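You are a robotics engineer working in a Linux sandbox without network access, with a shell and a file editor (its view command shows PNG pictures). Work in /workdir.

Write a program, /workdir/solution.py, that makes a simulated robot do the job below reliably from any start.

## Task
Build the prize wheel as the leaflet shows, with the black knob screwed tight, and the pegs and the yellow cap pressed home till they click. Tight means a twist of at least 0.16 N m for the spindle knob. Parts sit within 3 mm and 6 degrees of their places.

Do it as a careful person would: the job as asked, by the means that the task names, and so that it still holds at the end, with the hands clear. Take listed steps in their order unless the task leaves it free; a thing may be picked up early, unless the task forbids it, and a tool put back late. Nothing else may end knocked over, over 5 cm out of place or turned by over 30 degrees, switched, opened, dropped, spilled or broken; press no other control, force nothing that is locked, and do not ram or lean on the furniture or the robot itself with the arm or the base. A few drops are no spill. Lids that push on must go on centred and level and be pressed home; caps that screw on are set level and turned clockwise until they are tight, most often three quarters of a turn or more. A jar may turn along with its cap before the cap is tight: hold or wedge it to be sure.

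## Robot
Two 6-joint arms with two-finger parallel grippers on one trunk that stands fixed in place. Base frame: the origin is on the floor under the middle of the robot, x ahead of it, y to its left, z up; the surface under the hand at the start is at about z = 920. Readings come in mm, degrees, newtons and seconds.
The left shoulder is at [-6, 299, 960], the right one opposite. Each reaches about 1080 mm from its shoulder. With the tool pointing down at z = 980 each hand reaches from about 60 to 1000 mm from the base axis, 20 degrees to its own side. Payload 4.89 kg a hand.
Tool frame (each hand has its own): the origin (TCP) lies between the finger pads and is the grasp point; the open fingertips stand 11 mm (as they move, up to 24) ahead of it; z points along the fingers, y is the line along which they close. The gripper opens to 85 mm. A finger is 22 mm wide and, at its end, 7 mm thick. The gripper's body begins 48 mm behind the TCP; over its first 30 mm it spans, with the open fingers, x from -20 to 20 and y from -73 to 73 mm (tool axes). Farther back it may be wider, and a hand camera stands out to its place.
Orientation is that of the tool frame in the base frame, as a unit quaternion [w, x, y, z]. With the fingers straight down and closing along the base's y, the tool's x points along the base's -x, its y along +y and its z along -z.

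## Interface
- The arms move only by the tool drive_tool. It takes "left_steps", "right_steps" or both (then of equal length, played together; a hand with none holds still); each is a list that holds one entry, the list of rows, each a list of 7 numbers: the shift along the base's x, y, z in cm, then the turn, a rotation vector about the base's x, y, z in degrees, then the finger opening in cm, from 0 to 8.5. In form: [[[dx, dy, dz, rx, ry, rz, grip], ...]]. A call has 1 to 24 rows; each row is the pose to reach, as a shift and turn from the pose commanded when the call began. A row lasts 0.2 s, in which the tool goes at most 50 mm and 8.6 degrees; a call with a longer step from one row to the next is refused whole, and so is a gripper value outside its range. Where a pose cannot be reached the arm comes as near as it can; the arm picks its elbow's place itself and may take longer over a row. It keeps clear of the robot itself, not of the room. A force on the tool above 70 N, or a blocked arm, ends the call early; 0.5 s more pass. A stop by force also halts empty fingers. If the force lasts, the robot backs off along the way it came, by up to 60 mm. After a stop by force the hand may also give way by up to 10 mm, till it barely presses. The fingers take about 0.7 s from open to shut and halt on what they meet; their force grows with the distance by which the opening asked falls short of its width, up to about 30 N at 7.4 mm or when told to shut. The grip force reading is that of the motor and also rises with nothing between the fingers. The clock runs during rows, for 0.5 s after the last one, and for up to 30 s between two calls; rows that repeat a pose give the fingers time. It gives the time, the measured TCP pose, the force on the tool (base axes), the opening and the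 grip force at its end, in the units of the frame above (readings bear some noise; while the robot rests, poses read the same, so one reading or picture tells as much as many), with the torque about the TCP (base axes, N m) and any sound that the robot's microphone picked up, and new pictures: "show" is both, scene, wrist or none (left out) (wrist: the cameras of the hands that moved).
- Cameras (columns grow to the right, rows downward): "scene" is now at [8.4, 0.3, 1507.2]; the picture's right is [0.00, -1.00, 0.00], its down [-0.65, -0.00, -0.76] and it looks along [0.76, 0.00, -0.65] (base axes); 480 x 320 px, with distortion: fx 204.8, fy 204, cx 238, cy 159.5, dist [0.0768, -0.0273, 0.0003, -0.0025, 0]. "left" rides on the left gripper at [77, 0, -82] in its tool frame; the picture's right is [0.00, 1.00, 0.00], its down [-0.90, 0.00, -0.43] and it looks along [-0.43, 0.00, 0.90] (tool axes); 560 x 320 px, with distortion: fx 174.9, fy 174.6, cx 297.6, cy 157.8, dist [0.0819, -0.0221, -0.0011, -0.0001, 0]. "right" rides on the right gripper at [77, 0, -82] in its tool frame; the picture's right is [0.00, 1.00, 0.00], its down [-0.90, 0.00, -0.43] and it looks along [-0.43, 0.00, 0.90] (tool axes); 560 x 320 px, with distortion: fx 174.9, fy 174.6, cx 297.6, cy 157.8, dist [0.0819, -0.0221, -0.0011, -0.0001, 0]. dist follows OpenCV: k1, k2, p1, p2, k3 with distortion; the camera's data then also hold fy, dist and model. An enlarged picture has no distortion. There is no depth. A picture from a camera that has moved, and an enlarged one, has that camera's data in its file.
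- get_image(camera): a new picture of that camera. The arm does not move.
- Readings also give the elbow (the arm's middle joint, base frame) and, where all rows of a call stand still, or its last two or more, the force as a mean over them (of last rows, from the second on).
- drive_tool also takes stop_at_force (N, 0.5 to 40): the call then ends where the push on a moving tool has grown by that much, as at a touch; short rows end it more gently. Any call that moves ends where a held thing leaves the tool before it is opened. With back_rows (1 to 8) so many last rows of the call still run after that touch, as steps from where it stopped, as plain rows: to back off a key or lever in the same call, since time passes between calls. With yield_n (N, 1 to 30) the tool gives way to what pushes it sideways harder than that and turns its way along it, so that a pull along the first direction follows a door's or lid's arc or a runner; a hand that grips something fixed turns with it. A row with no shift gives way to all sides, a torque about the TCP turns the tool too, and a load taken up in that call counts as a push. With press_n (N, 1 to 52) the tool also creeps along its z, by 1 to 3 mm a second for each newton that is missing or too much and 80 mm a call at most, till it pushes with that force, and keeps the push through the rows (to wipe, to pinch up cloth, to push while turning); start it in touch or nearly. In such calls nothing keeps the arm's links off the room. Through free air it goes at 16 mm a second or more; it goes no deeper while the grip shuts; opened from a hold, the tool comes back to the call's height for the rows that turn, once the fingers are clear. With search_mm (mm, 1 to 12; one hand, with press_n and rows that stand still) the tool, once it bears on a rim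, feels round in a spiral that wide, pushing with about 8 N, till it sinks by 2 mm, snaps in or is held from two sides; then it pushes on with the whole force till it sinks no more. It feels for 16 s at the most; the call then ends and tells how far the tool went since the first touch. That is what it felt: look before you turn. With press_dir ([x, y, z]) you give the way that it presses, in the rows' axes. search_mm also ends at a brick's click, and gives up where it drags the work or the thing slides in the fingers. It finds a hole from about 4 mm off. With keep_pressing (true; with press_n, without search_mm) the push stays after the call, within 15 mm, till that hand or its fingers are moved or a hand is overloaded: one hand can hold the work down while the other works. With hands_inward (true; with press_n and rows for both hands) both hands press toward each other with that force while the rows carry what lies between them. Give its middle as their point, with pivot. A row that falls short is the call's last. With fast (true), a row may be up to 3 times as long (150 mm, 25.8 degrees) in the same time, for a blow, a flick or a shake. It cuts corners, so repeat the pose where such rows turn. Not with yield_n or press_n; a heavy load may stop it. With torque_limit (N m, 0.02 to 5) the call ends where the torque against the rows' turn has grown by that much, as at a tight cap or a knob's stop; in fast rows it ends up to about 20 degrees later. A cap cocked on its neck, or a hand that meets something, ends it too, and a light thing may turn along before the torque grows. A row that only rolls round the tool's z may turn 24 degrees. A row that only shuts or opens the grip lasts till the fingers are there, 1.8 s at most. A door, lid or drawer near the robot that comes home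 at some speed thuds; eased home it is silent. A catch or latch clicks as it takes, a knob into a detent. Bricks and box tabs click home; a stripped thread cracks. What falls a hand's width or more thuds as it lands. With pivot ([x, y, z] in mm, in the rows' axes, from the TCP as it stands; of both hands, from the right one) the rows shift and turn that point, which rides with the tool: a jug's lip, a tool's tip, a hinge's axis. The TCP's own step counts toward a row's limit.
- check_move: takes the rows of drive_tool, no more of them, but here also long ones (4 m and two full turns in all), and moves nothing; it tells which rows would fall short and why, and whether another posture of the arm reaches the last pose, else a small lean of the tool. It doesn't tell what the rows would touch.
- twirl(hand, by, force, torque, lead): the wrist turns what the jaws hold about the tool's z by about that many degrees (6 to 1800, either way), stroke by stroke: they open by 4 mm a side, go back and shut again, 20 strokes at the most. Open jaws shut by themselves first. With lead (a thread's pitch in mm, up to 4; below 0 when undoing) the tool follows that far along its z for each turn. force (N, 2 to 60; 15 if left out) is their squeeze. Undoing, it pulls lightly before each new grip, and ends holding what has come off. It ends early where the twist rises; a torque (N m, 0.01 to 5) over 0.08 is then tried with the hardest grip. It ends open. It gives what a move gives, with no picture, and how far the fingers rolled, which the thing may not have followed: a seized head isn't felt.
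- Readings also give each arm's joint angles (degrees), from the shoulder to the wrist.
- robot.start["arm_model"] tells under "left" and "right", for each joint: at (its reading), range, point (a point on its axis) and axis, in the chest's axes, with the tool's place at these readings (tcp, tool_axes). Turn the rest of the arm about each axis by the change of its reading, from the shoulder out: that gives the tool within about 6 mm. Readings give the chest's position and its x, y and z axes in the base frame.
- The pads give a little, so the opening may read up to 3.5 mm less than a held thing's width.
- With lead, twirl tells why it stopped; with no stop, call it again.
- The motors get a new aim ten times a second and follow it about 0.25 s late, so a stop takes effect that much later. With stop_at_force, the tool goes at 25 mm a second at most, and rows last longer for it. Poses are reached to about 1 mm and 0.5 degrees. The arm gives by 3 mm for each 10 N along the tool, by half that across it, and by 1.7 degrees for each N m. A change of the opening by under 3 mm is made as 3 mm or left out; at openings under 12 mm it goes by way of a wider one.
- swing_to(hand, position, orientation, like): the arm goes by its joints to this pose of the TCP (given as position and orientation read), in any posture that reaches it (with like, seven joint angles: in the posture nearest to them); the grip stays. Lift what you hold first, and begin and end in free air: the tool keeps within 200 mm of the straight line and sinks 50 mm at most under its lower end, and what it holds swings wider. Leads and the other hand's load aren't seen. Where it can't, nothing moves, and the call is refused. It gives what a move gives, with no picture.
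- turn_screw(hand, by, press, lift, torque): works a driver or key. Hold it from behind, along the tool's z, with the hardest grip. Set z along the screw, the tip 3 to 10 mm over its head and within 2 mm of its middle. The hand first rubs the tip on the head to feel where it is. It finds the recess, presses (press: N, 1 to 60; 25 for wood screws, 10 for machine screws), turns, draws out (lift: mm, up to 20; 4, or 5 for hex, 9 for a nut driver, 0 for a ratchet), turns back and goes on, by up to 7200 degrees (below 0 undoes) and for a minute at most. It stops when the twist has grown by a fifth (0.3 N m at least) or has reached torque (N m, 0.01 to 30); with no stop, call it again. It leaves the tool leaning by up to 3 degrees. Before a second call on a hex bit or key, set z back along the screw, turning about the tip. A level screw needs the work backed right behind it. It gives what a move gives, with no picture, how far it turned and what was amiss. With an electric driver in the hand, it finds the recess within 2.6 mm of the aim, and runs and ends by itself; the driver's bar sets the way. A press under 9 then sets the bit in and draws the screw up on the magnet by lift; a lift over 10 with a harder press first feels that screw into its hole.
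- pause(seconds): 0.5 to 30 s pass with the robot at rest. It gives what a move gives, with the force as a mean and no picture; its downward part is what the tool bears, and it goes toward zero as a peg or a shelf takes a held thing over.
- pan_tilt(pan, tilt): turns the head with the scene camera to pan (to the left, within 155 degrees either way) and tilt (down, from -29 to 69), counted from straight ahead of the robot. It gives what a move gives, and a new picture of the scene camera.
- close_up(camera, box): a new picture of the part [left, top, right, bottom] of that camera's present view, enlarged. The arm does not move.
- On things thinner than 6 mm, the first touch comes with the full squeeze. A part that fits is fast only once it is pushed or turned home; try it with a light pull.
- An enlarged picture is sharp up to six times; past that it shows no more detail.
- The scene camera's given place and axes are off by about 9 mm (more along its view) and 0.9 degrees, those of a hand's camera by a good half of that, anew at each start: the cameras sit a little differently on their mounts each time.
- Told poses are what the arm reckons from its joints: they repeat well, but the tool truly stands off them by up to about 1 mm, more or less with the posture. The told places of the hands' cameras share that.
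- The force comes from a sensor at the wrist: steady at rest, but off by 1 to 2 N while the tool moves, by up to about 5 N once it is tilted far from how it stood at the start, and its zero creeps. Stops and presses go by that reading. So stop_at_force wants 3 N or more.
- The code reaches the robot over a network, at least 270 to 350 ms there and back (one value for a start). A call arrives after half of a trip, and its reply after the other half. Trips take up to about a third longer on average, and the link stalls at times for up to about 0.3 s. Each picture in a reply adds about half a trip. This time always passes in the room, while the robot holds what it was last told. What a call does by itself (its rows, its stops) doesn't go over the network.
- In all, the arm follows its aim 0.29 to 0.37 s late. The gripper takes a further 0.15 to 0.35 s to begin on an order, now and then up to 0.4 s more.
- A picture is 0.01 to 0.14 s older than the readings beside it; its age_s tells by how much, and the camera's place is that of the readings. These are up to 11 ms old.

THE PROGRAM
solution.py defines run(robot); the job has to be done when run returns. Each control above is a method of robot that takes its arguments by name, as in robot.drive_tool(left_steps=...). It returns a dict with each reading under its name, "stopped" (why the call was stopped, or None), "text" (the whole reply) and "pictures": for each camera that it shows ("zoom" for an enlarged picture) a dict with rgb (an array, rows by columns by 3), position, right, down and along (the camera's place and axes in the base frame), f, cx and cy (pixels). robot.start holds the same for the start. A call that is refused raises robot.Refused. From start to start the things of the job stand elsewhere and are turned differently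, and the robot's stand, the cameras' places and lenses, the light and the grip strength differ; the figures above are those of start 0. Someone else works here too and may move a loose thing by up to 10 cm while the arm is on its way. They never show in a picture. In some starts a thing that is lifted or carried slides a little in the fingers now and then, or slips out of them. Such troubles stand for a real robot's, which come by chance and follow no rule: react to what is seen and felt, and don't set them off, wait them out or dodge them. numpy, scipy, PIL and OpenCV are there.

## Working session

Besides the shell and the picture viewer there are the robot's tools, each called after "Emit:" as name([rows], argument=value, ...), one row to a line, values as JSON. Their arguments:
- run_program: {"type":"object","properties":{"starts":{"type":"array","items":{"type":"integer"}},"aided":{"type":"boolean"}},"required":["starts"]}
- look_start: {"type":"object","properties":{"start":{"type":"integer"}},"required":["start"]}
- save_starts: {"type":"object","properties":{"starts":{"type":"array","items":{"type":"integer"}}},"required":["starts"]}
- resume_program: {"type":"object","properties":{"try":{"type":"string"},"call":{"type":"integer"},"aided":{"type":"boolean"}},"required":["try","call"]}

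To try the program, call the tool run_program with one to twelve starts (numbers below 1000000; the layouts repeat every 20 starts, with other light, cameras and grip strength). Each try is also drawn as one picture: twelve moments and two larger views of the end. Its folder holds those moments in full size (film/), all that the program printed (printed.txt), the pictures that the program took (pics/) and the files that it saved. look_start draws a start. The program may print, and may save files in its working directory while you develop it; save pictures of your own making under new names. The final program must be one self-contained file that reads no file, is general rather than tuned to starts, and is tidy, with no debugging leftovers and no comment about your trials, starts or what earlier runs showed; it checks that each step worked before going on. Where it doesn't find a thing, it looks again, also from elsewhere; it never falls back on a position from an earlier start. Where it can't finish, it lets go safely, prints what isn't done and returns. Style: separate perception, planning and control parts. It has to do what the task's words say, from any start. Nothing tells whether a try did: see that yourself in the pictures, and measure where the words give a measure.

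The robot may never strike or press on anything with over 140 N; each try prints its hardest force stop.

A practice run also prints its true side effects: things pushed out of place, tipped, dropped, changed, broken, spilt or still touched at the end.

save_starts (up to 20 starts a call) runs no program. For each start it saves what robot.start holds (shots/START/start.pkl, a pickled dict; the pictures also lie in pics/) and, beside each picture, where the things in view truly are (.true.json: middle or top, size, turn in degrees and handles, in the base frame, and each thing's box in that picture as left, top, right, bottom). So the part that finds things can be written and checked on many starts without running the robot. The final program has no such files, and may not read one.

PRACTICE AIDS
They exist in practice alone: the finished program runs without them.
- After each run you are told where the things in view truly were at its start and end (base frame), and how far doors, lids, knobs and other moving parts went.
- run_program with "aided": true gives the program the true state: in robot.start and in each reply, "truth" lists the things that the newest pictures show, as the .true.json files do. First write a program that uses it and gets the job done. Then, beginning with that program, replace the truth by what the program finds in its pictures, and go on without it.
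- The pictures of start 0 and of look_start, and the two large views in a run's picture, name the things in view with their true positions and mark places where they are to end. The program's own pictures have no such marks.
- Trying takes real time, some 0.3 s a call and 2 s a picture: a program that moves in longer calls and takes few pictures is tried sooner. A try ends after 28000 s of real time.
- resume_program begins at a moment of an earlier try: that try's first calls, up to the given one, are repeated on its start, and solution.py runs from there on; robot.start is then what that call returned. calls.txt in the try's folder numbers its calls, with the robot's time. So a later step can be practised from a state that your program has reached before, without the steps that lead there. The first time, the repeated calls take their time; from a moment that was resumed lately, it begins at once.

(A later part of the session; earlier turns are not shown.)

```bash
cd /workdir; cat src/40_world.py src/50_reach.py src/55_plan.py
```

```text
class World:
    """What is known of the bench: the board, what is built so far, and what still lies about."""

    def __init__(self):
        self.level = BENCH_LEVEL
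        self.board = None           # pose, length, width
        self.built, self.loose, self.holders = [], [], []
        self.strays = set()         # the kinds that may lie anywhere and any way up

    def part(self, kind):
        """The built part of that kind, or None."""
        return next((thing for thing in self.built if thing.kind is kind), None)

    def holder_of(self, thing):
        return next((holder for holder in self.holders if holder.kind is thing.kind
                     and level_distance(holder.pose.p, thing.pose.p) < 8), None)

    def riders(self, carrier):
        return [thing for thing in self.built if thing.carrier is carrier]

    def bodies(self, without=None):
        return [thing.body for thing in self.built + self.loose if thing is not without]

    def obstacles(self, thing=None):
        """What a hand that takes the part keeps clear of, with what may stand round the board."""
        pose, length, width = self.board
        fences = [Block(rectangle(200, width, way * (length / 2 + 250)), -20, 70) for way in (-1, 1)]
        fences.append(Block(rectangle(length, 200, 0, width / 2 + 270), -20, 400))
        own = thing and self.holder_of(thing)
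        holders = [(holder.kind.holder, holder.pose) for holder in self.holders if holder is not own]
        return self.bodies(thing) + holders + [(Shape([fence]), pose) for fence in fences]

    def ceiling(self):
        """A height that clears everything on the board."""
        tops = [thing.points[:, 2].max() for thing in self.built + self.loose]
        return max([self.level + PLINTH.height, *tops]) + 16

    def beyond_board(self, point):
        """How far a point lies outside the board's outline (negative: inside)."""
        pose, length, width = self.board
        return float((np.abs(pose.local(point)[:2]) - [length / 2, width / 2]).max())

    def before_board(self, point):
        """Whether a point lies on the bare strip of bench between the board and the robot."""
        pose, length, width = self.board
        x, y, _ = pose.local(point)
        return abs(x) < length / 2 and -250 < y + width / 2 < 0

    def faces(self):
        """The level faces that a part can lie on, from the top down: (height, test of a point)."""
        def face(thing):
            plate = thing.kind.shape.solids[0]
            return (thing.pose.p[2] + plate.hull[:, 2].max(),
                    lambda point: plate.distance(thing.pose.local(point) * [1, 1, 0] + 5 * Z) < 0)

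        faces = [face(thing) for thing in self.built + self.loose
                 if thing.kind in (WHEEL, PLINTH) and thing.pose.lean < 8]
        faces.append((self.level, lambda point: self.beyond_board(point) < 0))
        faces.append((self.level - BOARD_THICKNESS, lambda point: True))
        return sorted(faces, key=lambda entry: -entry[0])

    def ground(self, thing):
        """The height of the face under a part."""
        return next((height for height, covers in self.faces()
                     if height < thing.centre[2] - 1 and covers(thing.centre)), thing.pose.p[2])

    def ground_seen(self, view, pixel):
        """The height of the face on which a part at that pixel would lie."""
        return next(height for height, covers in self.faces()
                    if covers(view.on_level(pixel, height + 7)))

    def shift(self, thing, pose):
        """Moves a built part, with all that it carries."""
        for rider in self.riders(thing):
            self.shift(rider, pose @ thing.pose.inverse() @ rider.pose)
        thing.pose = pose

    def place(self, thing, pose):
        """Notes a better pose for a loose part, and for the holder that it sits in."""
        holder = self.holder_of(thing) if thing.kind not in self.strays else None
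        thing.pose = pose
        if holder and level_distance(holder.pose.p, pose.p) < 12:
            holder.pose = Pose.upright([*pose.p[:2], self.level], pose.yaw)

    def add(self, thing):
        kind = thing.kind
        if (kind.holder and kind not in self.strays and not self.holder_of(thing)
                and sum(holder.kind is kind for holder in self.holders) < in_kit(kind)):
            self.holders.append(Thing(kind, Pose.upright([*thing.pose.p[:2], self.level],
                                                         thing.pose.yaw)))
        self.loose.append(thing)

    def see_wheel(self, view):
        """The loose wheel as a picture shows it, or None."""
        roughs = [spot_wheel(view, self.level)]
        if WHEEL in self.strays:
            roughs += spot_leaning_wheel(view, self.level)
            roughs += [thing.pose for thing in self.loose if thing.kind is WHEEL]
        matches = [fit_wheel(view, rough) for rough in roughs if rough]
        best = max(matches, key=lambda match: match.support, default=None)
        if not best or best.support < 0.6:
            return None
        pose = best.pose
        if WHEEL not in self.strays or (pose.lean < 2 and abs(pose.p[2] - self.level) < 3):
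            pose = Pose.upright([*pose.p[:2], self.level], pose.yaw)
        if abs(wrap(pose.yaw - self.built[0].pose.yaw)) > 90:
            pose = pose @ Pose.upright(0 * Z, 180)
        return Thing(WHEEL, pose)

    def explain(self, view, pixels, kinds, blockers):
        """The small part of one of the kinds that a patch shows, or None."""
        spot = view.on_level(pixels.mean(0), self.level + 15)
        on_board = self.beyond_board(spot) < 25
        things = [explain_laid_out(view, pixels, kind, self.level, blockers)
                  for kind in kinds if on_board]
        things = [thing for thing in things if thing and thing.score > 0.43
                  and (thing.kind not in self.strays or self.holder_of(thing))]
        if not things and (on_board or self.before_board(spot)):
            ground = self.ground_seen(view, pixels.mean(0))
            things = [explain_fallen(view, pixels, kind, ground, blockers)
                      for kind in kinds if kind in self.strays]
            things = [thing for thing in things if thing and thing.score > 0.4
                      and unhidden(view, thing.points, view.hand).mean() > 0.75]
        return max(things, key=lambda thing: thing.score, default=None)

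    def see_small_parts(self, view, known):
        """The small parts that a picture shows, beside the known things or on them."""
        wanted = {step.kind for step in STEPS[len(self.built) - 1:]}
        blockers, things, distinct = [thing.body for thing in known], [], []
        for colour in COLOURS:
            kinds = [kind for kind in SMALL_PARTS if kind.colour == colour and kind in wanted]
            fallen = any(kind in self.strays for kind in kinds)
            for pixels in patches(view, self.level, known, colour, fallen) if kinds else ():
                things.append(self.explain(view, pixels, kinds, blockers))
        for thing in sorted(filter(None, things), key=lambda thing: -thing.score):
            if all(level_distance(thing.centre, other.centre) > 12 for other in distinct):
                distinct.append(thing)
        return distinct

    def see_parts(self, view):
        """The loose parts that a picture shows."""
        wheel = None if self.part(WHEEL) else self.see_wheel(view)
        found = [wheel] if wheel else []
        for old in self.loose:
            if old.set_down and old.kind is not WHEEL:
                match = fit_resting(view, old, [self.level], self.bodies(old), reach=9)
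                if match.support > 0.5:
                    found.append(Thing(old.kind, match.pose, set_down=True))
        unseen_wheel = [] if wheel else [thing for thing in self.loose if thing.kind is WHEEL]
        return found + self.see_small_parts(view, self.built + found + unseen_wheel)

    def notice(self, view):
        """Brings the loose parts in line with a picture."""
        found, unseen = self.see_parts(view), []
        for old in list(self.loose):
            new = next((thing for thing in found if thing.kind is old.kind
                        and level_distance(thing.centre, old.centre) < 10), None)
            if new:
                found.remove(new)
                self.place(old, new.pose)
                old.score, old.set_down = new.score, new.set_down
            elif self.is_gone(view, old):
                self.loose.remove(old)
            else:
                unseen.append(old)
        for thing in found:
            self.add(thing)
        for old in unseen:
            if self.is_surplus(old):
                self.loose.remove(old)

    def is_surplus(self, thing):
        """Whether the kit's parts of its kind have all been seen about as clearly elsewhere."""
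        others = [other for other in self.loose + self.built
                  if other.kind is thing.kind and other is not thing]
        if thing.kind in self.strays:
            others = [other for other in others if other.score > min(thing.score - 0.1, 0.6)]
        return len(others) >= in_kit(thing.kind)

    def is_gone(self, view, thing):
        """Whether the picture shows the part's place clearly, and not the part."""
        top = thing.points[thing.points[:, 2] > thing.points[:, 2].max() - 3]
        return (unhidden(view, top, [*self.bodies(thing), *view.hand]).all()
                and colour_share(view, thing.kind.colour, *thing.body) < 0.04)


# ======================================================================================
# Planning
# ======================================================================================

DOWN = np.diag([-1.0, 1.0, -1.0])
WRIST_FLOOR = BENCH_LEVEL + 170     # the wrist's joints stay above what stands on the bench
WRIST_CEILING = BENCH_LEVEL + 445   # and below what hangs over it


def hand_rotation(yaw=0.0, tilt=0.0):
    """Fingers down and turned by yaw; a positive tilt swings them away from the camera's side."""
    return turn(yaw * Z) @ turn(-tilt * Y) @ DOWN


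def swing_and_yaw(R):
    """Splits a hand's rotation into a yaw and the swing that then takes its fingers off plumb."""
    axis = np.cross(-Z, R[:, 2])
    angle = np.degrees(np.arctan2(np.linalg.norm(axis), -R[2, 2]))
    swing = angle * axis / max(np.linalg.norm(axis), 1e-9)
    return swing, heading((turn(-swing) @ R @ DOWN)[:, 0])


@dataclass
class Posture:
    spare: float        # how far the arm is short of stretched out
    roll: float         # of its last joint
    low: float          # the heights of its wrist's joints
    high: float


class Reach:
    """What one arm can reach, from the link lengths in the robot's arm model."""

    def __init__(self, model, chest):
        points, axes = np.array(model["point"]), np.array(model["axis"])
        across = unit(axes[1])
        self.base = points[0] + chest
        self.length = sum(np.linalg.norm(np.cross(points[b] - points[a], across))
                          for a, b in ((1, 3), (3, 4)))
        self.offset = (points[5] - points[0]) @ across
        self.wrist = abs((points[6] - points[5]) @ axes[5])
        self.tool = abs((points[5] - np.array(model["tcp"])) @ axes[6])
        self.roll_limit = model["range"][6][1] - 6.0

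    def heading(self, pose):
        """The direction of the plane in which the arm bends."""
        centre = pose.p - self.tool * pose.R[:, 2] - self.base
        sine = np.clip(self.offset / np.hypot(centre[0], centre[1]), -1, 1)
        return heading(centre) - np.degrees(np.arcsin(sine))

    def posture(self, pose):
        angle, fingers = np.radians(self.heading(pose)), pose.R[:, 2]
        across = np.array([-np.sin(angle), np.cos(angle), 0])
        forward = unit(np.cross(fingers, across))
        outer = pose.p - self.tool * fingers
        inner = outer - self.wrist * forward
        roll = heading([-pose.R[:, 0] @ forward, -pose.R[:, 0] @ np.cross(forward, fingers)])
        return Posture(self.length - np.linalg.norm(np.cross(inner - self.base, across)), roll,
                       *sorted([inner[2], outer[2]]))

    def drawn_in(self, pose):
        """The pose, lowered and drawn towards the shoulder until it is in reach."""
        pose = pose.shifted(min(WRIST_CEILING - self.posture(pose).high, 0) * Z)
        inward = unit((self.base - pose.p) * [1, 1, 0])
        for _ in range(100):
            if self.posture(pose).spare >= 10:
                break
            pose = pose.shifted(4 * inward)
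        return pose

    def between(self, a, b, step):
        """Poses from a (left out) to b, a row apart, that keep the last joint within its range."""
        (swing_a, yaw_a), (swing_b, yaw_b) = swing_and_yaw(a.R), swing_and_yaw(b.R)
        yaw_a, yaw_b = (self.heading(pose) + wrap(yaw - self.heading(pose))
                        for pose, yaw in ((a, yaw_a), (b, yaw_b)))
        distance, swing = np.linalg.norm(b.p - a.p), np.linalg.norm(swing_b - swing_a)
        angle = np.hypot(swing, yaw_b - yaw_a)
        count = int(np.ceil(max(distance / step, angle / 7.8, 1)))
        return [Pose(a.p + s * (b.p - a.p), turn(swing_a + s * (swing_b - swing_a))
                     @ hand_rotation(yaw_a + s * (yaw_b - yaw_a)))
                for s in np.arange(1, count + 1) / count]


PEEK_RISE = 70.0        # how far above its carrier a part is held for a look, at the most
LEAST_ROOM = 1.0
TILTS = range(-60, 41, 10)      # at which the gripper's body stays off the ground


@lru_cache(maxsize=None)
def gripper_points(opening):
    """Points over the gripper's faces, in the tool frame."""
    clouds = []
    for box in gripper_boxes(opening):
        spacing = 4 if box[2][1] > -20 else 8 if box[2][1] > -90 else 14
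        ticks = [np.linspace(low, high, 2 + int((high - low) / spacing)) for low, high in box]
        points = np.stack(np.meshgrid(*ticks), -1).reshape(-1, 3)
        clouds.append(points[np.isclose(points[:, :, None], box).any((1, 2))])
    return np.vstack(clouds)


def room(hand, opening, bodies):
    """The least gap between the gripper and the bodies as it comes down to a pose, up to 10 mm."""
    points, least = hand.place(gripper_points(round(opening))), 10.0
    for shape, pose in bodies:
        low, high = pose.place(shape.hull).min(0) - 10, pose.place(shape.hull).max(0) + 10
        near = points[(points[:, :2] > low[:2]).all(1) & (points < high).all(1)]
        if len(near):
            least = min(least, shape.distance(pose.local(np.vstack([near, near + 20 * Z]))).min())
    return least


@dataclass
class Grip:
    """How a hand takes a part: turned by yaw and tilted against it, and opened so far before.

    A direct grip takes the part to its seat; any other only to a free spot, to set it right.
    """
    side: str
    yaw: float
    tilt: float
    opening: float
    direct: bool

    def hand(self, thing, ground):
        kind, angle = thing.kind, np.radians(self.tilt)
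        R = squared(thing).R @ hand_rotation(self.yaw, self.tilt)
        reach_down = 11 * (abs(np.cos(angle)) + abs(np.sin(angle)))
        height = kind.tip + reach_down
        if thing.pose.lean > 45 and kind is not WHEEL:
            height = max(kind.height / 2, 2 + reach_down)
        hand = Pose(thing.pose.place([kind.grip_x, 0, height]) - R @ pad_middle(kind.width), R)
        points = gripper_points(round(kind.width))
        gaps = hand.place(points)[:, 2] - ground - np.where(points[:, 2] > -20, 1.5, 8)
        return hand.shifted(max(-gaps.min(), 0) * Z)


def squared(thing):
    """A part's pose, spun about its own axis as its shape allows so that its y lies level."""
    pose, step = thing.pose, thing.kind.flats or 1
    if pose.lean < 2 or thing.kind is ARROW:
        return pose
    spin = -heading(pose.R[2, :2] * [-1, 1])
    return pose @ Pose.upright(0 * Z, step * round(spin / step))


def stands(thing):
    return thing.pose.lean < 3.5


def bite(thing, hand):
    """The length (mm) over which the pads would touch a part."""
    x, _, z = hand.local(thing.pose.place(thing.kind.spine)).T
    tip = fingertip(thing.kind.width)
    return int(((np.abs(x) < 11) & (z < tip) & (z > tip - 36)).sum())


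def between_pads(kind, held):
    """A part's pose in the tool frame once the pads have centred and squared it."""
    axis = held.R[:, 2]
    held = held.turned(np.degrees(np.cross(axis, axis * [1, 0, 1])), pad_middle(kind.width))
    if kind.flats:
        held = held.turned(wrap(heading(held.R[1, [1, 0]] * [1, -1]), 90) * held.R[:, 2], held.p)
    return held.shifted(-held.p[1] * Y)


def look_rise(kind):
    """How far above its grip the hand looks at a part."""
    return max(45.0, kind.height - kind.tip + 20)


def strain(reach, hand, rise):
    """A cost for working at a pose and up to rise above it; infinite if it is out of reach."""
    down, up = reach.posture(hand), reach.posture(hand.shifted(rise * Z))
    spare = min(down.spare, up.spare)
    if spare < 12 or abs(down.roll) > reach.roll_limit or down.low < WRIST_FLOOR:
        return np.inf
    return (0.008 * abs(down.roll) + 0.05 * max(45 - spare, 0)
            + 0.05 * max(up.high - WRIST_CEILING, 0) + 0.004 * level_distance(hand.p, reach.base))


def crowding(hand, opening, bodies):
    gap = room(hand, opening, bodies)
    return np.inf if gap < LEAST_ROOM else 0.8 * max(6 - gap, 0)


def cheapest(options, extra):
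    """Of (cost, option) pairs the one that costs least with extra(option), which is slow, added."""
    best = (np.inf, None)
    for cost, option in sorted(options, key=lambda entry: entry[0]):
        if cost >= best[0]:
            break
        best = min(best, (cost + extra(option), option), key=lambda entry: entry[0])
    return best


def seat_pose(world, step, spin=0.0):
    carrier = world.part(step.carrier).pose
    return Pose.upright(carrier.place(step.seat), carrier.yaw + spin)


def plan_spin(world, step, reach, held):
    """How to turn the held part against its carrier, so that the hand can seat it: cost, spin."""
    kind, bodies = step.kind, world.obstacles()
    hands = {spin: seat_pose(world, step, spin) @ held.inverse()
             for spin in np.arange(0, 360, kind.period or 15)}
    rise = max(step.depth + 0.6 * PEEK_RISE, world.ceiling() - seat_pose(world, step).p[2])
    return cheapest([(strain(reach, hand, rise), spin) for spin, hand in hands.items()],
                    lambda spin: crowding(hands[spin], kind.width + 10, bodies))


def direct_grips(thing):
    """Yaws and tilts against a standing part, with their costs."""
    tilts = (0,) if thing.kind is KNOB else range(-30, 31, 10)
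    yaws = np.arange(0, 360, thing.kind.flats or 15)
    return [(yaw, tilt, 0.12 * abs(tilt)) for yaw, tilt in product(yaws, tilts) if stands(thing)]


def righting_grips(thing):
    """Yaws and tilts against a part in any pose, with their costs.

    They let the hand stand it up; one that is upside down they only lay on its side.
    """
    tilts = TILTS if thing.pose.lean < 135 else (120, 130, -140, -150)
    found, R = [], squared(thing).R
    for yaw, tilt in product(np.arange(0, 360, thing.kind.flats or 15), tilts):
        hand = R @ hand_rotation(yaw, tilt)
        slant = np.degrees(np.arcsin(abs(hand[2, 1])))
        off_plumb = np.degrees(np.arccos(np.clip(-hand[2, 2], -1, 1)))
        if slant < 25 and off_plumb < 62:
            found.append((yaw, tilt, 9 + 0.1 * slant + (off_plumb ** 2 + wrap(tilt, 180) ** 2) / 900))
    return found


def plan_grip(world, step, thing, reaches, surcharge):
    """The best grip for a part: cost, grip. surcharge(grip) adds to the cost."""
    kind, bodies, ground = thing.kind, world.obstacles(thing), world.ground(thing)
    seatings = {}

    def extra(grip):
        hand, reach = grip.hand(thing, ground), reaches[grip.side]
        cost = strain(reach, hand, look_rise(kind) + 25) if bite(thing, hand) >= 4 else np.inf
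        if cost < np.inf:
            cost += crowding(hand, grip.opening, bodies) + 0.4 * max(8 - bite(thing, hand), 0)
        if cost == np.inf or not grip.direct:
            return cost
        key = (grip.side, grip.tilt, grip.yaw if kind.period else 0)
        if key not in seatings:
            seatings[key] = plan_spin(world, step, reach, hand.inverse() @ thing.pose)[0]
        return cost + seatings[key]

    for direct, ways in ((True, direct_grips), (False, righting_grips)):
        options = []
        for side, (yaw, tilt, cost), gap in product(reaches, ways(thing), (7.0, 3.5)):
            grip = Grip(side, yaw, tilt, kind.width + 2 * gap, direct)
            options.append((cost + 0.5 * (7 - gap) + surcharge(grip), grip))
        cost, grip = cheapest(options, extra)
        if grip:
            break
    return cost, grip


def free_spots(world, radius):
    """Spots on the board with room for a part of that radius, and the room to spare round it."""
    board, length, width = world.board
    outlines = [cv2.convexHull(np.float32(pose.place(shape.hull)[:, :2]))
                for shape, pose in world.obstacles()]
    for x, y in product(*(np.arange(-half, half, 20) for half in (length / 2, width / 2))):
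        spot = np.r_[board.place([x, y, 0])[:2], world.level]
        gaps = [-cv2.pointPolygonTest(outline, tuple(spot[:2]), True) for outline in outlines]
        spare = min(*gaps, -world.beyond_board(spot)) - radius
        if spare > 6:
            yield spot, spare


def plan_rest(world, reach, held, near):
    """A hand pose that sets the held part down on a free spot, upright if it can: cost, pose."""
    axis = held.pose.R[:, 2]
    tilt = heading([-axis[2], -axis[0]])
    if abs(tilt) > 85:
        tilt -= 90 * np.sign(tilt)
    radius = np.linalg.norm(held.kind.shape.hull[:, :2], axis=1).max()
    options, plinth = [], world.built[0].pose.p
    for spot, spare in free_spots(world, radius):
        cost = 0.1 * max(50 - spare, 0) + 0.008 * (level_distance(spot, near)
                                                   + level_distance(spot, plinth))
        for yaw in range(0, 360, 30):
            R = hand_rotation(yaw, tilt)
            foot = np.r_[(R @ held.centre)[:2], (held.points @ R.T)[:, 2].min()]
            options.append((cost, Pose(spot - foot, R)))
    bodies = world.obstacles()

    def extra(hand):
        cost = strain(reach, hand, 100)
        return cost + crowding(hand, held.kind.width + 14, bodies) if cost < np.inf else cost

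    return cheapest(options, extra)


def route(reach, start, goal, ceiling, load):
    """Waypoints up, across and down that keep the load (tool frame) over the ceiling."""
    if level_distance(start.p, goal.p) < 8 and np.linalg.norm(turn_vector(goal.R @ start.R.T)) < 8:
        return [goal]
    turning = reach.between(Pose(goal.p, start.R), goal, 1.0)
    lowest = min((load @ pose.R.T)[:, 2].min() for pose in (start, *turning))
    up, over = (reach.drawn_in(pose.shifted(max(ceiling - lowest - pose.p[2], 0) * Z))
                for pose in (start, goal))
    return [up, up, over, over, goal]


def vantage(reach, camera, target, distance, yaw=0.0, tilt=0.0, aim=(-0.2, 0.0)):
    """A hand pose from which its camera sees the target that far off, in a direction of the tool."""
    R = hand_rotation(reach.heading(Pose(target, DOWN)) + yaw, tilt)
    return reach.drawn_in(Pose(target - R @ (distance * unit(np.array([*aim, 1])) + camera.p), R))


def clearest_view(world, thing, camera, hands, skip=0):
    """Of some hand poses, one that has room and whose camera sees most of a part.

    skip: how many of the best to pass over.
    """
    def merit(hand):
        eye = (hand @ camera).p
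        rays = thing.points[::4, None] + np.linspace(0.05, 1, 25)[:, None] * (eye - thing.points[::4, None])
        gaps = np.min([shape.distance(pose.local(rays)) for shape, pose in world.bodies(thing)], 0)
        return round((gaps.min(1) > -0.5).mean(), 1)

    raised = [next((hand.shifted(rise * Z) for rise in range(0, 80, 10)
                    if room(hand.shifted(rise * Z), 85, world.obstacles()) > 8), None) for hand in hands]
    ranked = sorted(filter(None, raised), key=merit, reverse=True) or [hands[0].shifted(80 * Z)]
    return ranked[skip % len(ranked)]


def peek_rise(step, entry, camera):
    """How high over the entry the part is held so that it no longer hides it from the camera."""
    marks = 7 * np.array([X, -X, Y, -Y])
    for rise in np.arange(12, PEEK_RISE + 1, 4):
        spots = (marks - rise * Z) @ entry.R
        rays = spots[:, None] + np.linspace(0, 1, 80)[:, None] * (camera - spots)[:, None]
        if step.kind.shape.distance(rays).min() > 0.5:
            return rise
    return 25.0
```

```bash
cd /workdir; cat src/60_arm.py
```

```text
# ======================================================================================
# Control
# ======================================================================================

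GIVE = 0.3          # mm per N by which the arm gives along the tool
MOST_ROWS = 24


class Setback(Exception):
    """Something went wrong that another go may mend."""


def pose_of(reply, side):
    w, x, y, z = reply[side + "_orientation"]
    return Pose(reply[side + "_position"], Rotation.from_quat([x, y, z, w]).as_matrix())


def enlarge(robot, name, lens, camera, points, margin):
    """An enlarged picture round the points; lens is any plain picture of that camera."""
    size = np.array(lens["rgb"].shape[1::-1])
    low, high = np.zeros(2), size
    if points is not None:
        seen = camera.local(points)
        depth = np.maximum(seen[:, 2:], 30.0)
        flat = seen[:, :2] / depth
        squared = np.minimum((flat ** 2).sum(1, keepdims=True), 2.0)
        k1, k2 = lens.get("dist", (0, 0))[:2]
        pixels = [lens["cx"], lens["cy"]] + lens["f"] * flat * (1 + k1 * squared + k2 * squared ** 2)
        spare = margin * lens["f"] / depth
        low, high = (pixels - spare).min(0), (pixels + spare).max(0)
    half = size / 2 * np.clip(((high - low) / size).max(), 1 / 6, 1)
    middle = np.clip((low + high) / 2, half, size - half)
    box = [int(round(value)) for value in (*(middle - half), *(middle + half))]
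    return robot.close_up(camera=name, box=box)["pictures"]["zoom"]


class Arm:
    """One arm with its gripper and camera."""

    def __init__(self, robot, side):
        self.robot, self.side = robot, side
        start = robot.start
        self.reach = Reach(start["arm_model"][side], np.array(start["chest position"]))
        self.reply = start
        self.aim = self.pose
        self.opening = min(self.width, 85.0)
        self.lens = start["pictures"][side]
        self.told_camera = self.pose.inverse() @ View(self.lens).told
        self.mount = None
        self.clicked = False
        self.tare()

    @property
    def pose(self):
        return pose_of(self.reply, self.side)

    @property
    def width(self):
        return float(self.reply[self.side + "_grip_width"])

    @property
    def let_slip(self):
        return "left the tool" in str(self.reply.get("stopped"))

    def tare(self):
        """Takes the present force reading as that of free air."""
        self.rest = np.array(self.reply[self.side + "_contact_force"], float)

    @property
    def force(self):
        return self.reply[self.side + "_contact_force"] - self.rest

    @property
    def moment(self):
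        return np.array(self.reply[self.side + "_moment"], float)

    @property
    def camera(self):
        """The camera's pose in the tool frame."""
        return self.told_camera @ (self.mount or Pose())

    def drive(self, steps, **options):
        """Plays (pose, opening) steps; returns why they were stopped, or None."""
        for first in range(0, len(steps), MOST_ROWS):
            part = steps[first:first + MOST_ROWS]
            rows = [[float(value) for value in (*(pose.p - self.aim.p) / 10,
                                                *turn_vector(pose.R @ self.aim.R.T), opening / 10)]
                    for pose, opening in part]
            if self.send(rows, *part[-1], options):
                return self.reply["stopped"]
        return None

    def send(self, rows, goal, opening, options):
        """One call of the robot; returns why it was stopped, or None."""
        try:
            self.reply = self.robot.drive_tool(**{self.side + "_steps": [rows]}, **options)
        except self.robot.Refused as refusal:
            raise Setback(f"a move was refused ({refusal})") from refusal
        self.aim, self.opening = goal, opening
        self.clicked |= any(word in str(self.reply.get("heard")) for word in ("snap", "click"))
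        self.follow(options)
        return self.reply["stopped"]

    def follow(self, options):
        """Keeps aim equal to the pose that the robot counts the next rows from."""
        pose, stopped = self.pose, self.reply["stopped"]
        if stopped and "row's line" in stopped:
            self.aim = Pose([*self.aim.p[:2], pose.p[2]], self.aim.R)
        elif stopped:
            self.aim = pose
        elif "press_n" in options:
            self.aim = Pose([*self.aim.p[:2], pose.p[2] - GIVE * self.force[2]], self.aim.R)
        elif np.linalg.norm(self.force) < 3:
            drift = turn_vector(pose.R @ self.aim.R.T)
            share = 0.2 if np.linalg.norm(pose.p - self.aim.p) < 1.5 else 1.0
            self.aim = Pose(self.aim.p + share * (pose.p - self.aim.p), turn(share * drift) @ self.aim.R)

    def move(self, *waypoints, opening=None, step=45.0, **options):
        """Goes through the waypoints, at most step mm a row."""
        opening = self.opening if opening is None else opening
        poses = []
        for a, b in zip((self.aim, *waypoints), waypoints):
            poses += self.reach.between(a, b, step)
        return self.drive([(pose, opening) for pose in poses], **options)

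    def unload(self):
        """Lets go of the push that the hand puts on what it touches."""
        if np.linalg.norm(self.force) > 3:
            self.move(self.aim.shifted(self.force * GIVE * [0.5, 0.5, 1]))

    def roll(self, angle, rise=0.0, row=23.0, **options):
        """Turns the plumb tool about its own axis, anticlockwise as seen from above."""
        count = max(int(np.ceil(abs(angle) / row)), 1)
        shares = np.arange(1, count + 1) / count
        rows = [[0.0, 0.0, float(rise * s / 10), 0.0, 0.0, float(angle * s), self.opening / 10]
                for s in shares]
        goal = self.aim.turned(angle * Z, self.aim.p).shifted(rise * Z)
        return self.send(rows, goal, self.opening, options)

    def set_opening(self, opening):
        self.drive([(self.aim, opening)])

    def press(self, force, **options):
        """Pushes straight down with that force."""
        rows = 2 if "search_mm" in options else 4
        return self.drive([(self.aim, self.opening)] * rows, press_n=float(force),
                          press_dir=[0, 0, -1], **options)

    def look(self, points=None, margin=10.0):
        """A view of the hand's camera, enlarged round the points."""
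        picture = enlarge(self.robot, self.side, self.lens, self.pose @ self.camera,
                          None if points is None else np.atleast_2d(points), margin)
        return View(picture, self.mount, (gripper_shape(self.width), self.pose))
```

```bash
cd /workdir; cat src/70_job.py
```

```text
# ======================================================================================
# The job
# ======================================================================================

OPEN = 85.0
PITCH = 1.25            # of the spindle's thread
TIGHT = 0.25            # N m to which the knob is screwed, well over the 0.16 asked for
CALIBRATION_VIEWS = [dict(distance=225, aim=(-0.3, 0)),
                     dict(distance=225, yaw=-70, aim=(-0.3, 0.3)),
                     dict(distance=245, tilt=28, aim=(-0.05, 0)),
                     dict(distance=225, yaw=70, aim=(-0.3, -0.3))]


def around(point, reach):
    return point + reach * np.array([X + Y, X - Y, Y - X, -X - Y])


class Mover:
    """Moves one arm at a time over the board, and watches what it holds."""

    def __init__(self, robot):
        self.robot, self.world = robot, World()
        self.arms = {side: Arm(robot, side) for side in ("left", "right")}
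        self.arm = self.arms["left"]    # the one at work; the other is parked
        self.holding = None             # the part in the fingers, with its pose in the tool frame
        self.held_width = 0.0
        self.held_at = None             # where it was last known to be in them
        self.lost_at = None             # about where a part has left them unasked

    def travel(self, goal, opening=None):
        """Takes the working hand to a pose, over everything on the board."""
        arm = self.arm
        load = gripper_points(round(arm.width))
        if self.holding:
            load = np.vstack([load, self.holding.points])
        stopped = arm.move(*route(arm.reach, arm.aim, goal, self.world.ceiling(), load),
                           opening=opening, step=30.0 if self.holding else 45.0)
        self.check_hold()
        if stopped:
            raise Setback("the hand was stopped on its way")

    def look_from(self, target, distance, **how):
        self.travel(vantage(self.arm.reach, self.arm.camera, target, distance, **how), OPEN)

    def park(self):
        base = self.arm.reach.base
        self.travel(Pose(base + [385, 150 * np.sign(base[1]), 160], DOWN), OPEN)

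    def check_hold(self):
        arm, held = self.arm, self.holding
        if not held:
            return
        if arm.let_slip or abs(arm.width - self.held_width) > 2.5:
            arm.set_opening(0.0)
            self.held_width = arm.width
            if arm.width > 0.6 * held.kind.width:
                raise Setback(f"the {held.kind.name} has shifted in the fingers")
            self.give_up_hold((self.held_at + arm.pose.p) / 2)
            raise Setback(f"the {held.kind.name} has slipped out of the fingers")
        self.held_at = arm.pose.p

    def give_up_hold(self, near):
        """Lets go of a part whose place is not known for sure."""
        self.world.strays.add(self.holding.kind)
        self.lost_at = np.r_[near[:2], self.world.level]
        self.let_go()

    def let_go(self):
        """Opens the fingers a little, and lifts them clear."""
        self.arm.set_opening(min(self.arm.width + 11, OPEN))
        self.holding = None
        self.lift_clear()

    def lift_clear(self):
        arm = self.arm
        lowest = arm.aim.place(gripper_points(round(arm.width)))[:, 2].min()
        rise = max(self.world.ceiling() + 15 - lowest, 0)
        arm.move(arm.aim.shifted(min(rise, 30) * Z), arm.reach.drawn_in(arm.aim.shifted(rise * Z)),
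                 step=20.0)

    def lift(self, height):
        """Raises the held part, but never by force."""
        arm, kind = self.arm, self.holding.kind
        arm.unload()
        stuck = height > 0 and arm.move(arm.aim.shifted(height * Z), step=5.0, stop_at_force=10.0)
        self.check_hold()
        if stuck:
            arm.unload()
            self.give_up_hold(arm.pose.p)
            raise Setback(f"the {kind.name} is stuck")

    def lower(self, height, step):
        """Lowers the hand by a height, until it touches; returns whether it did."""
        touched = height > 0 and self.arm.move(self.arm.aim.shifted(-height * Z), step=step,
                                               stop_at_force=6.0)
        self.check_hold()
        return bool(touched)

    def push(self, force, **options):
        self.arm.press(force, **options)
        self.check_hold()


class Finder(Mover):
    """Finds the kit and its parts with the cameras."""

    def __init__(self, robot):
        super().__init__(robot)
        self.levels = {}            # the board's height as each calibrated hand measures it
        self.oriented = False       # whether the working hand has its own measure of the plinth
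        self.surveys = Counter()    # how often each stretch of the bench was looked over

    def use(self, side):
        """Puts that arm to work, with its camera calibrated and its own measure of the plinth."""
        if self.arm.side != side:
            self.park()
            self.arm, self.oriented = self.arms[side], False
        if side not in self.levels:
            self.calibrate()
        self.world.level = self.levels[side]
        if self.world.built and not self.oriented:
            plinth = self.world.built[0]
            self.world.shift(plinth, Pose([*plinth.pose.p[:2], self.world.level], plinth.pose.R))
            self.look_from(plinth.pose.place(25 * X + 30 * Z), 250)
            self.inspect()
        self.oriented = True

    def usable_sides(self):
        """A camera can only be calibrated while the wheel is level and its place is known."""
        wheel_astray = WHEEL in self.world.strays and not self.world.part(WHEEL)
        return [side for side in self.arms if side in self.levels or not wheel_astray]

    def nearest_side(self, point):
        return min(self.usable_sides(),
                   key=lambda side: level_distance(self.arms[side].reach.base, point))

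    def scan_bench(self):
        """A view of the head's camera in which the wheel and the plinth show."""
        for pan, tilt, reach in ((0, 38, 560), (0, 40, 900), (25, 38, 560), (-25, 38, 560)):
            lens = self.robot.pan_tilt(pan=pan, tilt=tilt)["pictures"]["scene"]
            ahead = turn(pan * Z) @ (750 * X) + BENCH_LEVEL * Z
            view = View(enlarge(self.robot, "scene", lens, View(lens).told,
                                ahead + reach * np.array([Y, -Y]), 60))
            if spot_wheel(view, BENCH_LEVEL) and spot_plinth(view, BENCH_LEVEL):
                return view
        raise Setback("the kit is not to be seen")

    def find_kit(self):
        world = self.world
        for self.arm in self.arms.values():
            self.park()
        scene = self.scan_bench()
        world.loose = [Thing(WHEEL, spot_wheel(scene, BENCH_LEVEL))]
        self.arm = self.arms[self.nearest_side(world.loose[0].pose.p)]
        self.use(self.arm.side)
        rough = spot_plinth(scene, world.level)
        for yaw in (0, 60, -60):
            self.look_from(rough.p, 260, yaw=yaw)
            view = self.arm.look(around(rough.p, 110), 15)
            plate = spot_plinth(view, world.level)
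            match = plate and fit_plinth(view, plate)
            if match and match.support > 0.6:
                break
        else:
            raise Setback("the plinth is not to be seen")
        board, length, width = spot_board(scene, world.level, rough.p)
        world.board = (board.shifted(plate.p - rough.p), length, width)
        world.built = [Thing(PLINTH, match.pose)]
        world.holders = [Thing(PLINTH, match.pose)]

    def calibrate(self):
        """Measures how the working hand's camera sits on its mount, by four views of the wheel."""
        arm, world = self.arm, self.world
        wheel = next((thing for thing in world.built + world.loose if thing.kind is WHEEL), None)
        if not wheel:
            raise Setback("the wheel is not to be seen")
        riders = [thing.body for thing in world.riders(wheel)]
        if wheel in world.loose:
            self.look_from(wheel.pose.p, 295, aim=(-0.3, 0))
            view = arm.look(around(wheel.pose.p, 170))
            rough = spot_wheel(view, world.level)
            if not rough:
                raise Setback("the wheel is not to be seen")
            pose = fit_wheel(view, rough, heights=range(-10, 41, 8)).pose
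            wheel.pose, world.level = Pose.upright(pose.p, pose.yaw), pose.p[2]
        views, matches = [], []
        for how in CALIBRATION_VIEWS:
            self.look_from(wheel.pose.place(10 * Z), **how)
            views.append(arm.look(wheel.points, 14))
            matches.append(fit_wheel(views[-1], wheel.pose, riders, (-8, -4, 0, 4, 8)))
            if matches[-1].support < 0.55:
                raise Setback("the wheel is not where it was")
        mount, pose, disagreement = calibrate(views, matches, wheel.pose)
        if disagreement > 1.0:
            raise Setback("the views of the wheel disagree")
        arm.mount = mount
        self.levels[arm.side] = pose.p[2] - (wheel.pose.p[2] - world.level)
        if wheel in world.loose:
            wheel.pose = Pose.upright(pose.p, pose.yaw)

    def survey(self, spot, **how):
        self.look_from(spot, 275, aim=(-0.3, 0), **how)
        self.world.notice(self.arm.look(around(spot, 150), 10))

    def search(self, kind):
        """Looks the bench over, from ever other places, until a part of that kind is known."""
        world = self.world
        board, length, width = world.board
        halves = [(way * length / 4, 0) for way in (-1, 1)]
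        thirds = [(way * length / 3, 0) for way in (-1, 0, 1)]
        before = [(x, -width / 2 - 90) for x, _ in thirds]
        for places, yaw in ((halves, 0), (thirds, 150), (before, 0), (thirds, -75), (thirds, 75)):
            spots = {place: board.place([*place, 0]) for place in places}
            for place in sorted(places, key=lambda place: (
                    self.surveys[place], level_distance(spots[place], self.arm.aim.p))):
                if any(thing.kind is kind for thing in world.loose):
                    return
                self.use(self.nearest_side(spots[place]))
                self.survey(spots[place], yaw=yaw)
                self.surveys[place] += 1
            if not any(thing.kind is kind for thing in world.loose):
                world.strays.add(kind)
        if not any(thing.kind is kind for thing in world.loose):
            raise Setback(f"no {kind.name} is to be seen")

    def inspect(self):
        """Looks at what is built, and follows the plinth and the wheel; returns the view."""
        world = self.world
        plinth, wheel = world.built[0], world.part(WHEEL)
        view = self.arm.look(np.vstack([thing.points for thing in world.built]), 5)
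        match = refine(view, *plinth.body, TURNING, world.bodies(plinth), reach=3)
        if match.support > 0.6:
            world.shift(plinth, match.pose)
        if wheel:
            pose = follow_sectors(view, wheel.pose)
            for reach in (3.0, 1.6):
                match = refine(view, WHEEL.shape, pose, TURNING, world.bodies(wheel), reach=reach)
                pose = match.pose
            if match.support > 0.6:
                world.shift(wheel, pose)
        return view

    def measure(self, thing):
        """Takes a close look at a loose part, and notes its exact pose."""
        world, kind = self.world, thing.kind
        view = self.arm.look(thing.points, 6)
        holder = world.holder_of(thing)
        if kind in world.strays and not (thing.set_down or holder and stands(thing)):
            alike = [other for other in world.see_parts(view) if other.kind is kind
                     and level_distance(other.centre, thing.centre) < 15]
            pose = alike[0].pose if alike else None
        else:
            blockers = world.bodies(thing) + ([(kind.holder, holder.pose)] if holder else [])
            match = fit_resting(view, thing, {world.level, world.level + kind.raised}, blockers)
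            pose = match.pose if match.support > 0.5 else None
        if not pose:
            world.loose.remove(thing)
            raise Setback(f"the {kind.name} is not where it was")
        world.place(thing, pose)


class Fetcher(Finder):
    """Takes parts up, and sets right those that have fallen or shifted."""

    def __init__(self, robot):
        super().__init__(robot)
        self.failed = []            # the grips that have failed in the present step

    def plan(self, step, thing, sides):
        def surcharge(grip):
            alike = sum(other.side == grip.side and abs(wrap(other.yaw - grip.yaw, 180)) < 20
                        for other in self.failed)
            return 3.0 * alike + 1.5 * (grip.side != self.arm.side)

        reaches = {side: self.arms[side].reach for side in sides}
        return plan_grip(self.world, step, thing, reaches, surcharge)[1]

    def choose(self, step):
        """The part to take for a step, and the grip."""
        world = self.world
        self.search(step.kind)
        things = sorted((thing for thing in world.loose if thing.kind is step.kind),
                        key=lambda thing: (thing.score < 0.5, not thing.set_down,
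                                           level_distance(thing.centre, world.built[0].pose.p)))
        for thing in things:
            grip = self.plan(step, thing, self.usable_sides())
            if grip:
                return thing, grip
        self.use(self.nearest_side(things[0].centre))
        return things[0], Grip(self.arm.side, 0, 0, OPEN, False)

    def approach(self, step):
        """Brings the open hand over a part and measures that from there; returns part and grip."""
        world, kind = self.world, step.kind
        thing, grip = self.choose(step)
        for _ in range(5):
            self.use(grip.side)
            if grip.direct:
                hand = grip.hand(thing, world.ground(thing))
                self.travel(hand.shifted(look_rise(kind) * Z), grip.opening)
            else:
                self.look_at(thing)
            expected = thing.centre
            world.notice(self.arm.look(around(thing.centre, 70), 15))
            if thing in world.loose and level_distance(thing.centre, expected) < 15:
                break
            thing, grip = self.choose(step)
        self.measure(thing)
        return thing, grip

    def look_at(self, thing):
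        """Takes the hand to where its camera has a close view of a part, past the plinth."""
        reach, distance = self.arm.reach, 210 if thing.kind is WHEEL else 145
        poses = [vantage(reach, self.arm.camera, thing.centre, distance, yaw, aim=(-0.45, 0))
                 for yaw in (0, 45, -45, 90, -90, 135, -135)]
        self.travel(clearest_view(self.world, thing, self.arm.camera, poses, len(self.failed)), OPEN)

    def take(self, step, thing, grip):
        """Closes the fingers on a measured part; returns the grip, which may be a better one."""
        arm, world, kind = self.arm, self.world, step.kind
        hand = grip.hand(thing, world.ground(thing))
        if not (grip.direct and stands(thing)
                and crowding(hand, grip.opening, world.obstacles(thing)) < 3):
            grip = self.plan(step, thing, [arm.side])
            if not grip:
                self.failed.append(Grip(arm.side, 0, 0, OPEN, False))
                raise Setback(f"the {kind.name} is out of reach or hemmed in")
            hand = grip.hand(thing, world.ground(thing))
        self.failed.append(grip)
        lowest = hand.place(gripper_points(round(grip.opening)))[:, 2].min()
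        self.travel(hand.shifted((thing.points[:, 2].max() + 6 - lowest) * Z), grip.opening)
        if arm.move(hand, step=5.0, stop_at_force=5.0):
            if arm.pose.p[2] > hand.p[2] + 2.5:
                self.lift_clear()
                raise Setback(f"the fingers met something on the way to the {kind.name}")
            arm.move(arm.aim.shifted(0.8 * Z + GIVE * arm.force[2] * Z))
        arm.set_opening(0.0)
        world.loose.remove(thing)
        if abs(arm.width - kind.width) > 4.5:
            self.let_go()
            raise Setback(f"the fingers have missed the {kind.name}")
        self.failed.pop()
        self.holding = Thing(kind, between_pads(kind, arm.pose.inverse() @ thing.pose))
        self.held_width, self.held_at = arm.width, arm.pose.p
        return grip

    def measure_held(self, view):
        """Notes where the held part sits in the fingers; returns whether it has slid in them."""
        arm, held = self.arm, self.holding
        match = fit_held(view, held.kind, arm.pose, held.pose)
        pose, pads = arm.pose.inverse() @ match.pose, pad_middle(held.kind.width)
        change = pose @ held.pose.inverse()
        if match.support > 0.45:
            held.pose = pose
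        return match.support < 0.25 or (match.support > 0.45 and (
            np.linalg.norm(change.place(pads) - pads) > 2.5 or change.lean > 8))

    def set_down(self):
        """Stands the held part on a free spot of the board."""
        arm, world, held = self.arm, self.world, self.holding
        self.measure_held(arm.look(arm.pose.place(held.points), 8))
        _, hand = plan_rest(world, arm.reach, held, arm.aim.p)
        if not hand:
            raise Setback(f"there is no room for the {held.kind.name}")
        self.travel(hand.shifted(14 * Z))
        self.lower(22, step=2.0)
        arm.unload()
        pose = arm.pose @ held.pose
        thing = Thing(held.kind, pose)
        if pose.lean < 20:
            thing = Thing(held.kind, Pose.upright([*pose.p[:2], world.level], pose.yaw), set_down=True)
        world.strays.add(held.kind)
        world.add(thing)
        self.let_go()

    def fetch(self, step):
        """Takes up a part for the step in a grip that will do to seat it."""
        for _ in range(4):
            grip = self.take(step, *self.approach(step))
            self.lift(24)
            if grip.direct:
                return
            self.set_down()
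        raise Setback(f"the {step.kind.name} won't stand")

    def follow_up(self, step):
        """Looks where a part was lost. If that rests on its own place, grips it and returns that."""
        arm, world = self.arm, self.world
        spot, self.lost_at = self.lost_at, None
        arm.move(arm.reach.drawn_in(arm.aim.shifted(100 * Z)))
        self.look_from(seat_pose(world, step).p + step.kind.height * Z, 200, aim=(-0.45, 0))
        self.inspect()
        seat = seat_pose(world, step)
        view = arm.look(around(seat.p + step.depth / 2 * Z, step.kind.shape.hull.max() + 5), 15)
        pose = fit_on_seat(view, step, seat, world.bodies())
        if not pose:
            self.survey(spot)
            return None
        thing = Thing(step.kind, Pose.upright(pose.p, pose.yaw))
        world.add(thing)
        self.lost_at = spot
        if not self.take(step, thing, Grip(arm.side, 0, 0, OPEN, False)).direct:
            raise Setback(f"the {step.kind.name} has to be taken anew")
        self.lost_at = None
        return Pose([*pose.p[:2], seat.p[2]], thing.pose.R)


class Builder(Fetcher):
    """Puts the parts in their places."""

    def __init__(self, robot):
        super().__init__(robot)
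        self.regrips = 0            # in the present step

    def aim(self, step):
        """Holds the part over its place and measures both; returns the pose to seat it in."""
        arm, world, held = self.arm, self.world, self.holding
        cost, spin = plan_spin(world, step, arm.reach, held.pose)
        if cost == np.inf:
            raise Setback(f"the hand can't bring the {step.kind.name} to its place")
        seat, carrier = seat_pose(world, step, spin), world.part(step.carrier)
        entry = seat.shifted(step.depth * Z)
        rise = peek_rise(step, entry, held.pose.local(arm.camera.p))
        self.travel(arm.reach.drawn_in(entry.shifted(rise * Z) @ held.pose.inverse()))
        view = arm.look(np.vstack([arm.pose.place(held.points), around(entry.p, 6)]), 4)
        if self.measure_held(view) and self.regrips < 2:
            raise Setback(f"the {step.kind.name} has slid in the fingers")
        blockers = [*world.bodies(carrier), (step.kind.shape, arm.pose @ held.pose)]
        match = fit_entry(view, carrier, step, blockers)
        if match.support < 0.45:
            return seat
        if carrier.kind is WHEEL:
            world.shift(carrier, Pose(carrier.pose.p, match.pose.R))
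        return seat.shifted(match.pose.place(step.seat + step.depth * Z) - entry.p)

    def gap(self, seat):
        """How far the held part is above its seat."""
        return (self.arm.pose @ self.holding.pose).p[2] - seat.p[2]

    def slide_on(self, step, seat):
        """Lowers a loosely fitting part to its seat, feeling for the way where it catches."""
        self.lower(self.gap(seat) - step.depth + 5, step=2.0)
        for _ in range(4):
            if self.gap(seat) < step.depth - 3.5:
                self.lower(self.gap(seat) + 4, step=4.0)
            before = self.gap(seat)
            if before < 1.5:
                return True
            self.push(9.0)
            if self.gap(seat) > before - 2:
                if self.gap(seat) < 4.5:
                    return True
                self.push(10.0, search_mm=3.0)
            self.arm.unload()
        return self.gap(seat) < 4.5

    def click_in(self, step, seat):
        """Sets a part in its hole or on its pin and presses on it; returns whether it went in."""
        self.lower(self.gap(seat) - step.depth + 8, step=1.5)
        self.push(14.0)
        wheel_gives = 2.3 * (step.carrier is WHEEL)
        if not self.arm.clicked and self.gap(seat) > step.depth - 2 - wheel_gives:
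            return False
        for force in (19.0, 24.0, 30.0, 38.0):
            if not self.arm.clicked:
                self.push(force)
        return True

    def press_home(self, thing):
        """Presses on a part's top with the shut fingers until it clicks."""
        arm, top = self.arm, thing.pose.place(thing.kind.height * Z)
        hands = [Pose(top + fingertip(0) * Z, hand_rotation(yaw)) for yaw in range(0, 360, 15)]
        _, hand = cheapest([(strain(arm.reach, hand, 30), hand) for hand in hands],
                           lambda hand: crowding(hand, 0, self.world.bodies(thing)))
        self.travel(hand.shifted(16 * Z), 0.0)
        arm.tare()
        self.lower(18, step=2.0)
        for force in (24.0, 32.0, 42.0, 52.0):
            if not arm.clicked:
                self.push(force)
        arm.unload()
        home = arm.clicked or arm.pose.p[2] < hand.p[2] + 0.8
        self.lift_clear()
        return home

    def screw_on(self, step, seat):
        """Sets the knob on the thread and turns it clockwise, stroke by stroke, until it is tight."""
        arm = self.arm
        self.lower(self.gap(seat) - step.depth + 9, step=2.0)
        self.push(6.0)
        if self.gap(seat) > step.depth - 2.5:
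            self.push(8.0, search_mm=2.5)
        if self.gap(seat) > step.depth - 2.5:
            return False
        for _ in range(14):
            swing = min(arm.reach.posture(arm.aim).roll + arm.reach.roll_limit - 22, 300)
            stopped = arm.roll(-swing, -PITCH * swing / 360, torque_limit=0.12)
            if stopped and self.gap(seat) < 3 and self.tighten():
                return True
            self.regrip(arm.reach.roll_limit - 8)
        return False

    def regrip(self, roll):
        """Takes the knob anew, with the arm's last joint at that angle."""
        arm = self.arm
        arm.set_opening(KNOB.width + 10)
        arm.roll(roll - arm.reach.posture(arm.aim).roll)
        arm.set_opening(0.0)
        self.check_hold()

    def tighten(self):
        """Twists the knob slowly; returns whether it bears a twist that counts as tight."""
        arm = self.arm
        self.regrip(40)
        free, twists = arm.moment[2], [0.0]
        for _ in range(5):
            arm.roll(-30, row=2.0, torque_limit=max(TIGHT + 0.02 - twists[-1], 0.1))
            twists.append(abs(arm.moment[2] - free))
            if twists[-1] > TIGHT - 0.02:
                return True
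        return np.mean(twists[-3:]) > TIGHT - 0.06

    def insert(self, step, seat=None):
        """Seats the held part; seat is given where that already rests on its place."""
        arm, kind = self.arm, step.kind
        way = self.screw_on if kind is KNOB else self.click_in if step.clicks else self.slide_on
        for _ in range(3):
            if not seat:
                seat = self.aim(step)
                arm.move(seat.shifted((step.depth + 3) * Z) @ self.holding.pose.inverse(), step=15.0)
                arm.tare()
            if way(step, seat):
                return seat
            self.lift(step.depth + 13 - self.gap(seat))
            seat = None
        raise Setback(f"the {kind.name} won't go in")

    def square_wheel(self, seat):
        """Turns the wheel by the held peg to stand as in the leaflet; returns the peg's pose."""
        arm, world = self.arm, self.world
        wheel, plinth = world.part(WHEEL), world.built[0]
        start = wheel.pose.local(seat.p)
        by = np.clip(wrap(plinth.pose.yaw - wheel.pose.yaw), -15, 15)
        world.shift(wheel, Pose.upright(wheel.pose.p, wheel.pose.yaw + by))
        goal, now = wheel.pose.place(start), (arm.pose @ self.holding.pose).p
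        arm.move(arm.aim.shifted((goal - now) * [1, 1, 0] + 1.5 * Z), step=2.0)
        return Pose(goal, seat.R)

    def finish(self, step, seat):
        """Lets go of the seated part, and checks that it is home."""
        arm, world, kind = self.arm, self.world, step.kind
        arm.unload()
        if step.carrier is WHEEL:
            seat = self.square_wheel(seat)
        self.let_go()
        carrier = world.part(step.carrier)
        yaw = seat.yaw if kind is WHEEL else carrier.pose.yaw
        thing = Thing(kind, Pose.upright(seat.p, yaw), carrier=carrier)
        home = not step.clicks or arm.clicked or self.press_home(thing)
        world.built.append(thing)
        view = self.inspect()
        match = refine(view, *thing.body, TURNING if kind.period else ON_LEVEL,
                       world.bodies(thing), reach=3)
        if not home or match.support < 0.4 or level_distance(match.pose.p, thing.pose.p) > 4:
            world.built.remove(thing)
            world.strays.add(kind)
            self.lost_at = np.r_[seat.p[:2], world.level]
            raise Setback(f"the {kind.name} is not home")

    def mount(self, step):
        """One go at a step, from wherever the last go has ended."""
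        if self.holding:
            self.regrips += 1
            self.lift(step.depth + 13 - self.gap(seat_pose(self.world, step)))
            self.set_down()
        seat = None if self.lost_at is None else self.follow_up(step)
        if not seat:
            self.fetch(step)
        self.finish(step, self.insert(step, seat))

    def build(self):
        persist(self.find_kit, goes=3)
        for step in STEPS:
            self.failed, self.regrips = [], 0
            for arm in self.arms.values():
                arm.clicked = False
            persist(self.mount, step, goes=9)
        self.park()

    def stand_back(self):
        """Puts down what is held, and takes the hand away."""
        with suppress(Setback):
            if self.holding:
                self.lift(24)
                self.set_down()
        with suppress(Setback):
            if not self.holding:
                self.park()


def persist(action, *arguments, goes):
    for _ in range(goes - 1):
        try:
            return action(*arguments)
        except Setback as setback:
            print(f"Setback: {setback}.")
    return action(*arguments)


def run(robot):
    builder = Builder(robot)
    try:
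        builder.build()
        print("The prize wheel is built.")
    except Exception as trouble:
        left = STEPS[max(len(builder.world.built) - 1, 0):]
        print(f"Stopped: {trouble}. Not done:", ", ".join(step.kind.name for step in left) or "parking")
        builder.stand_back()
```

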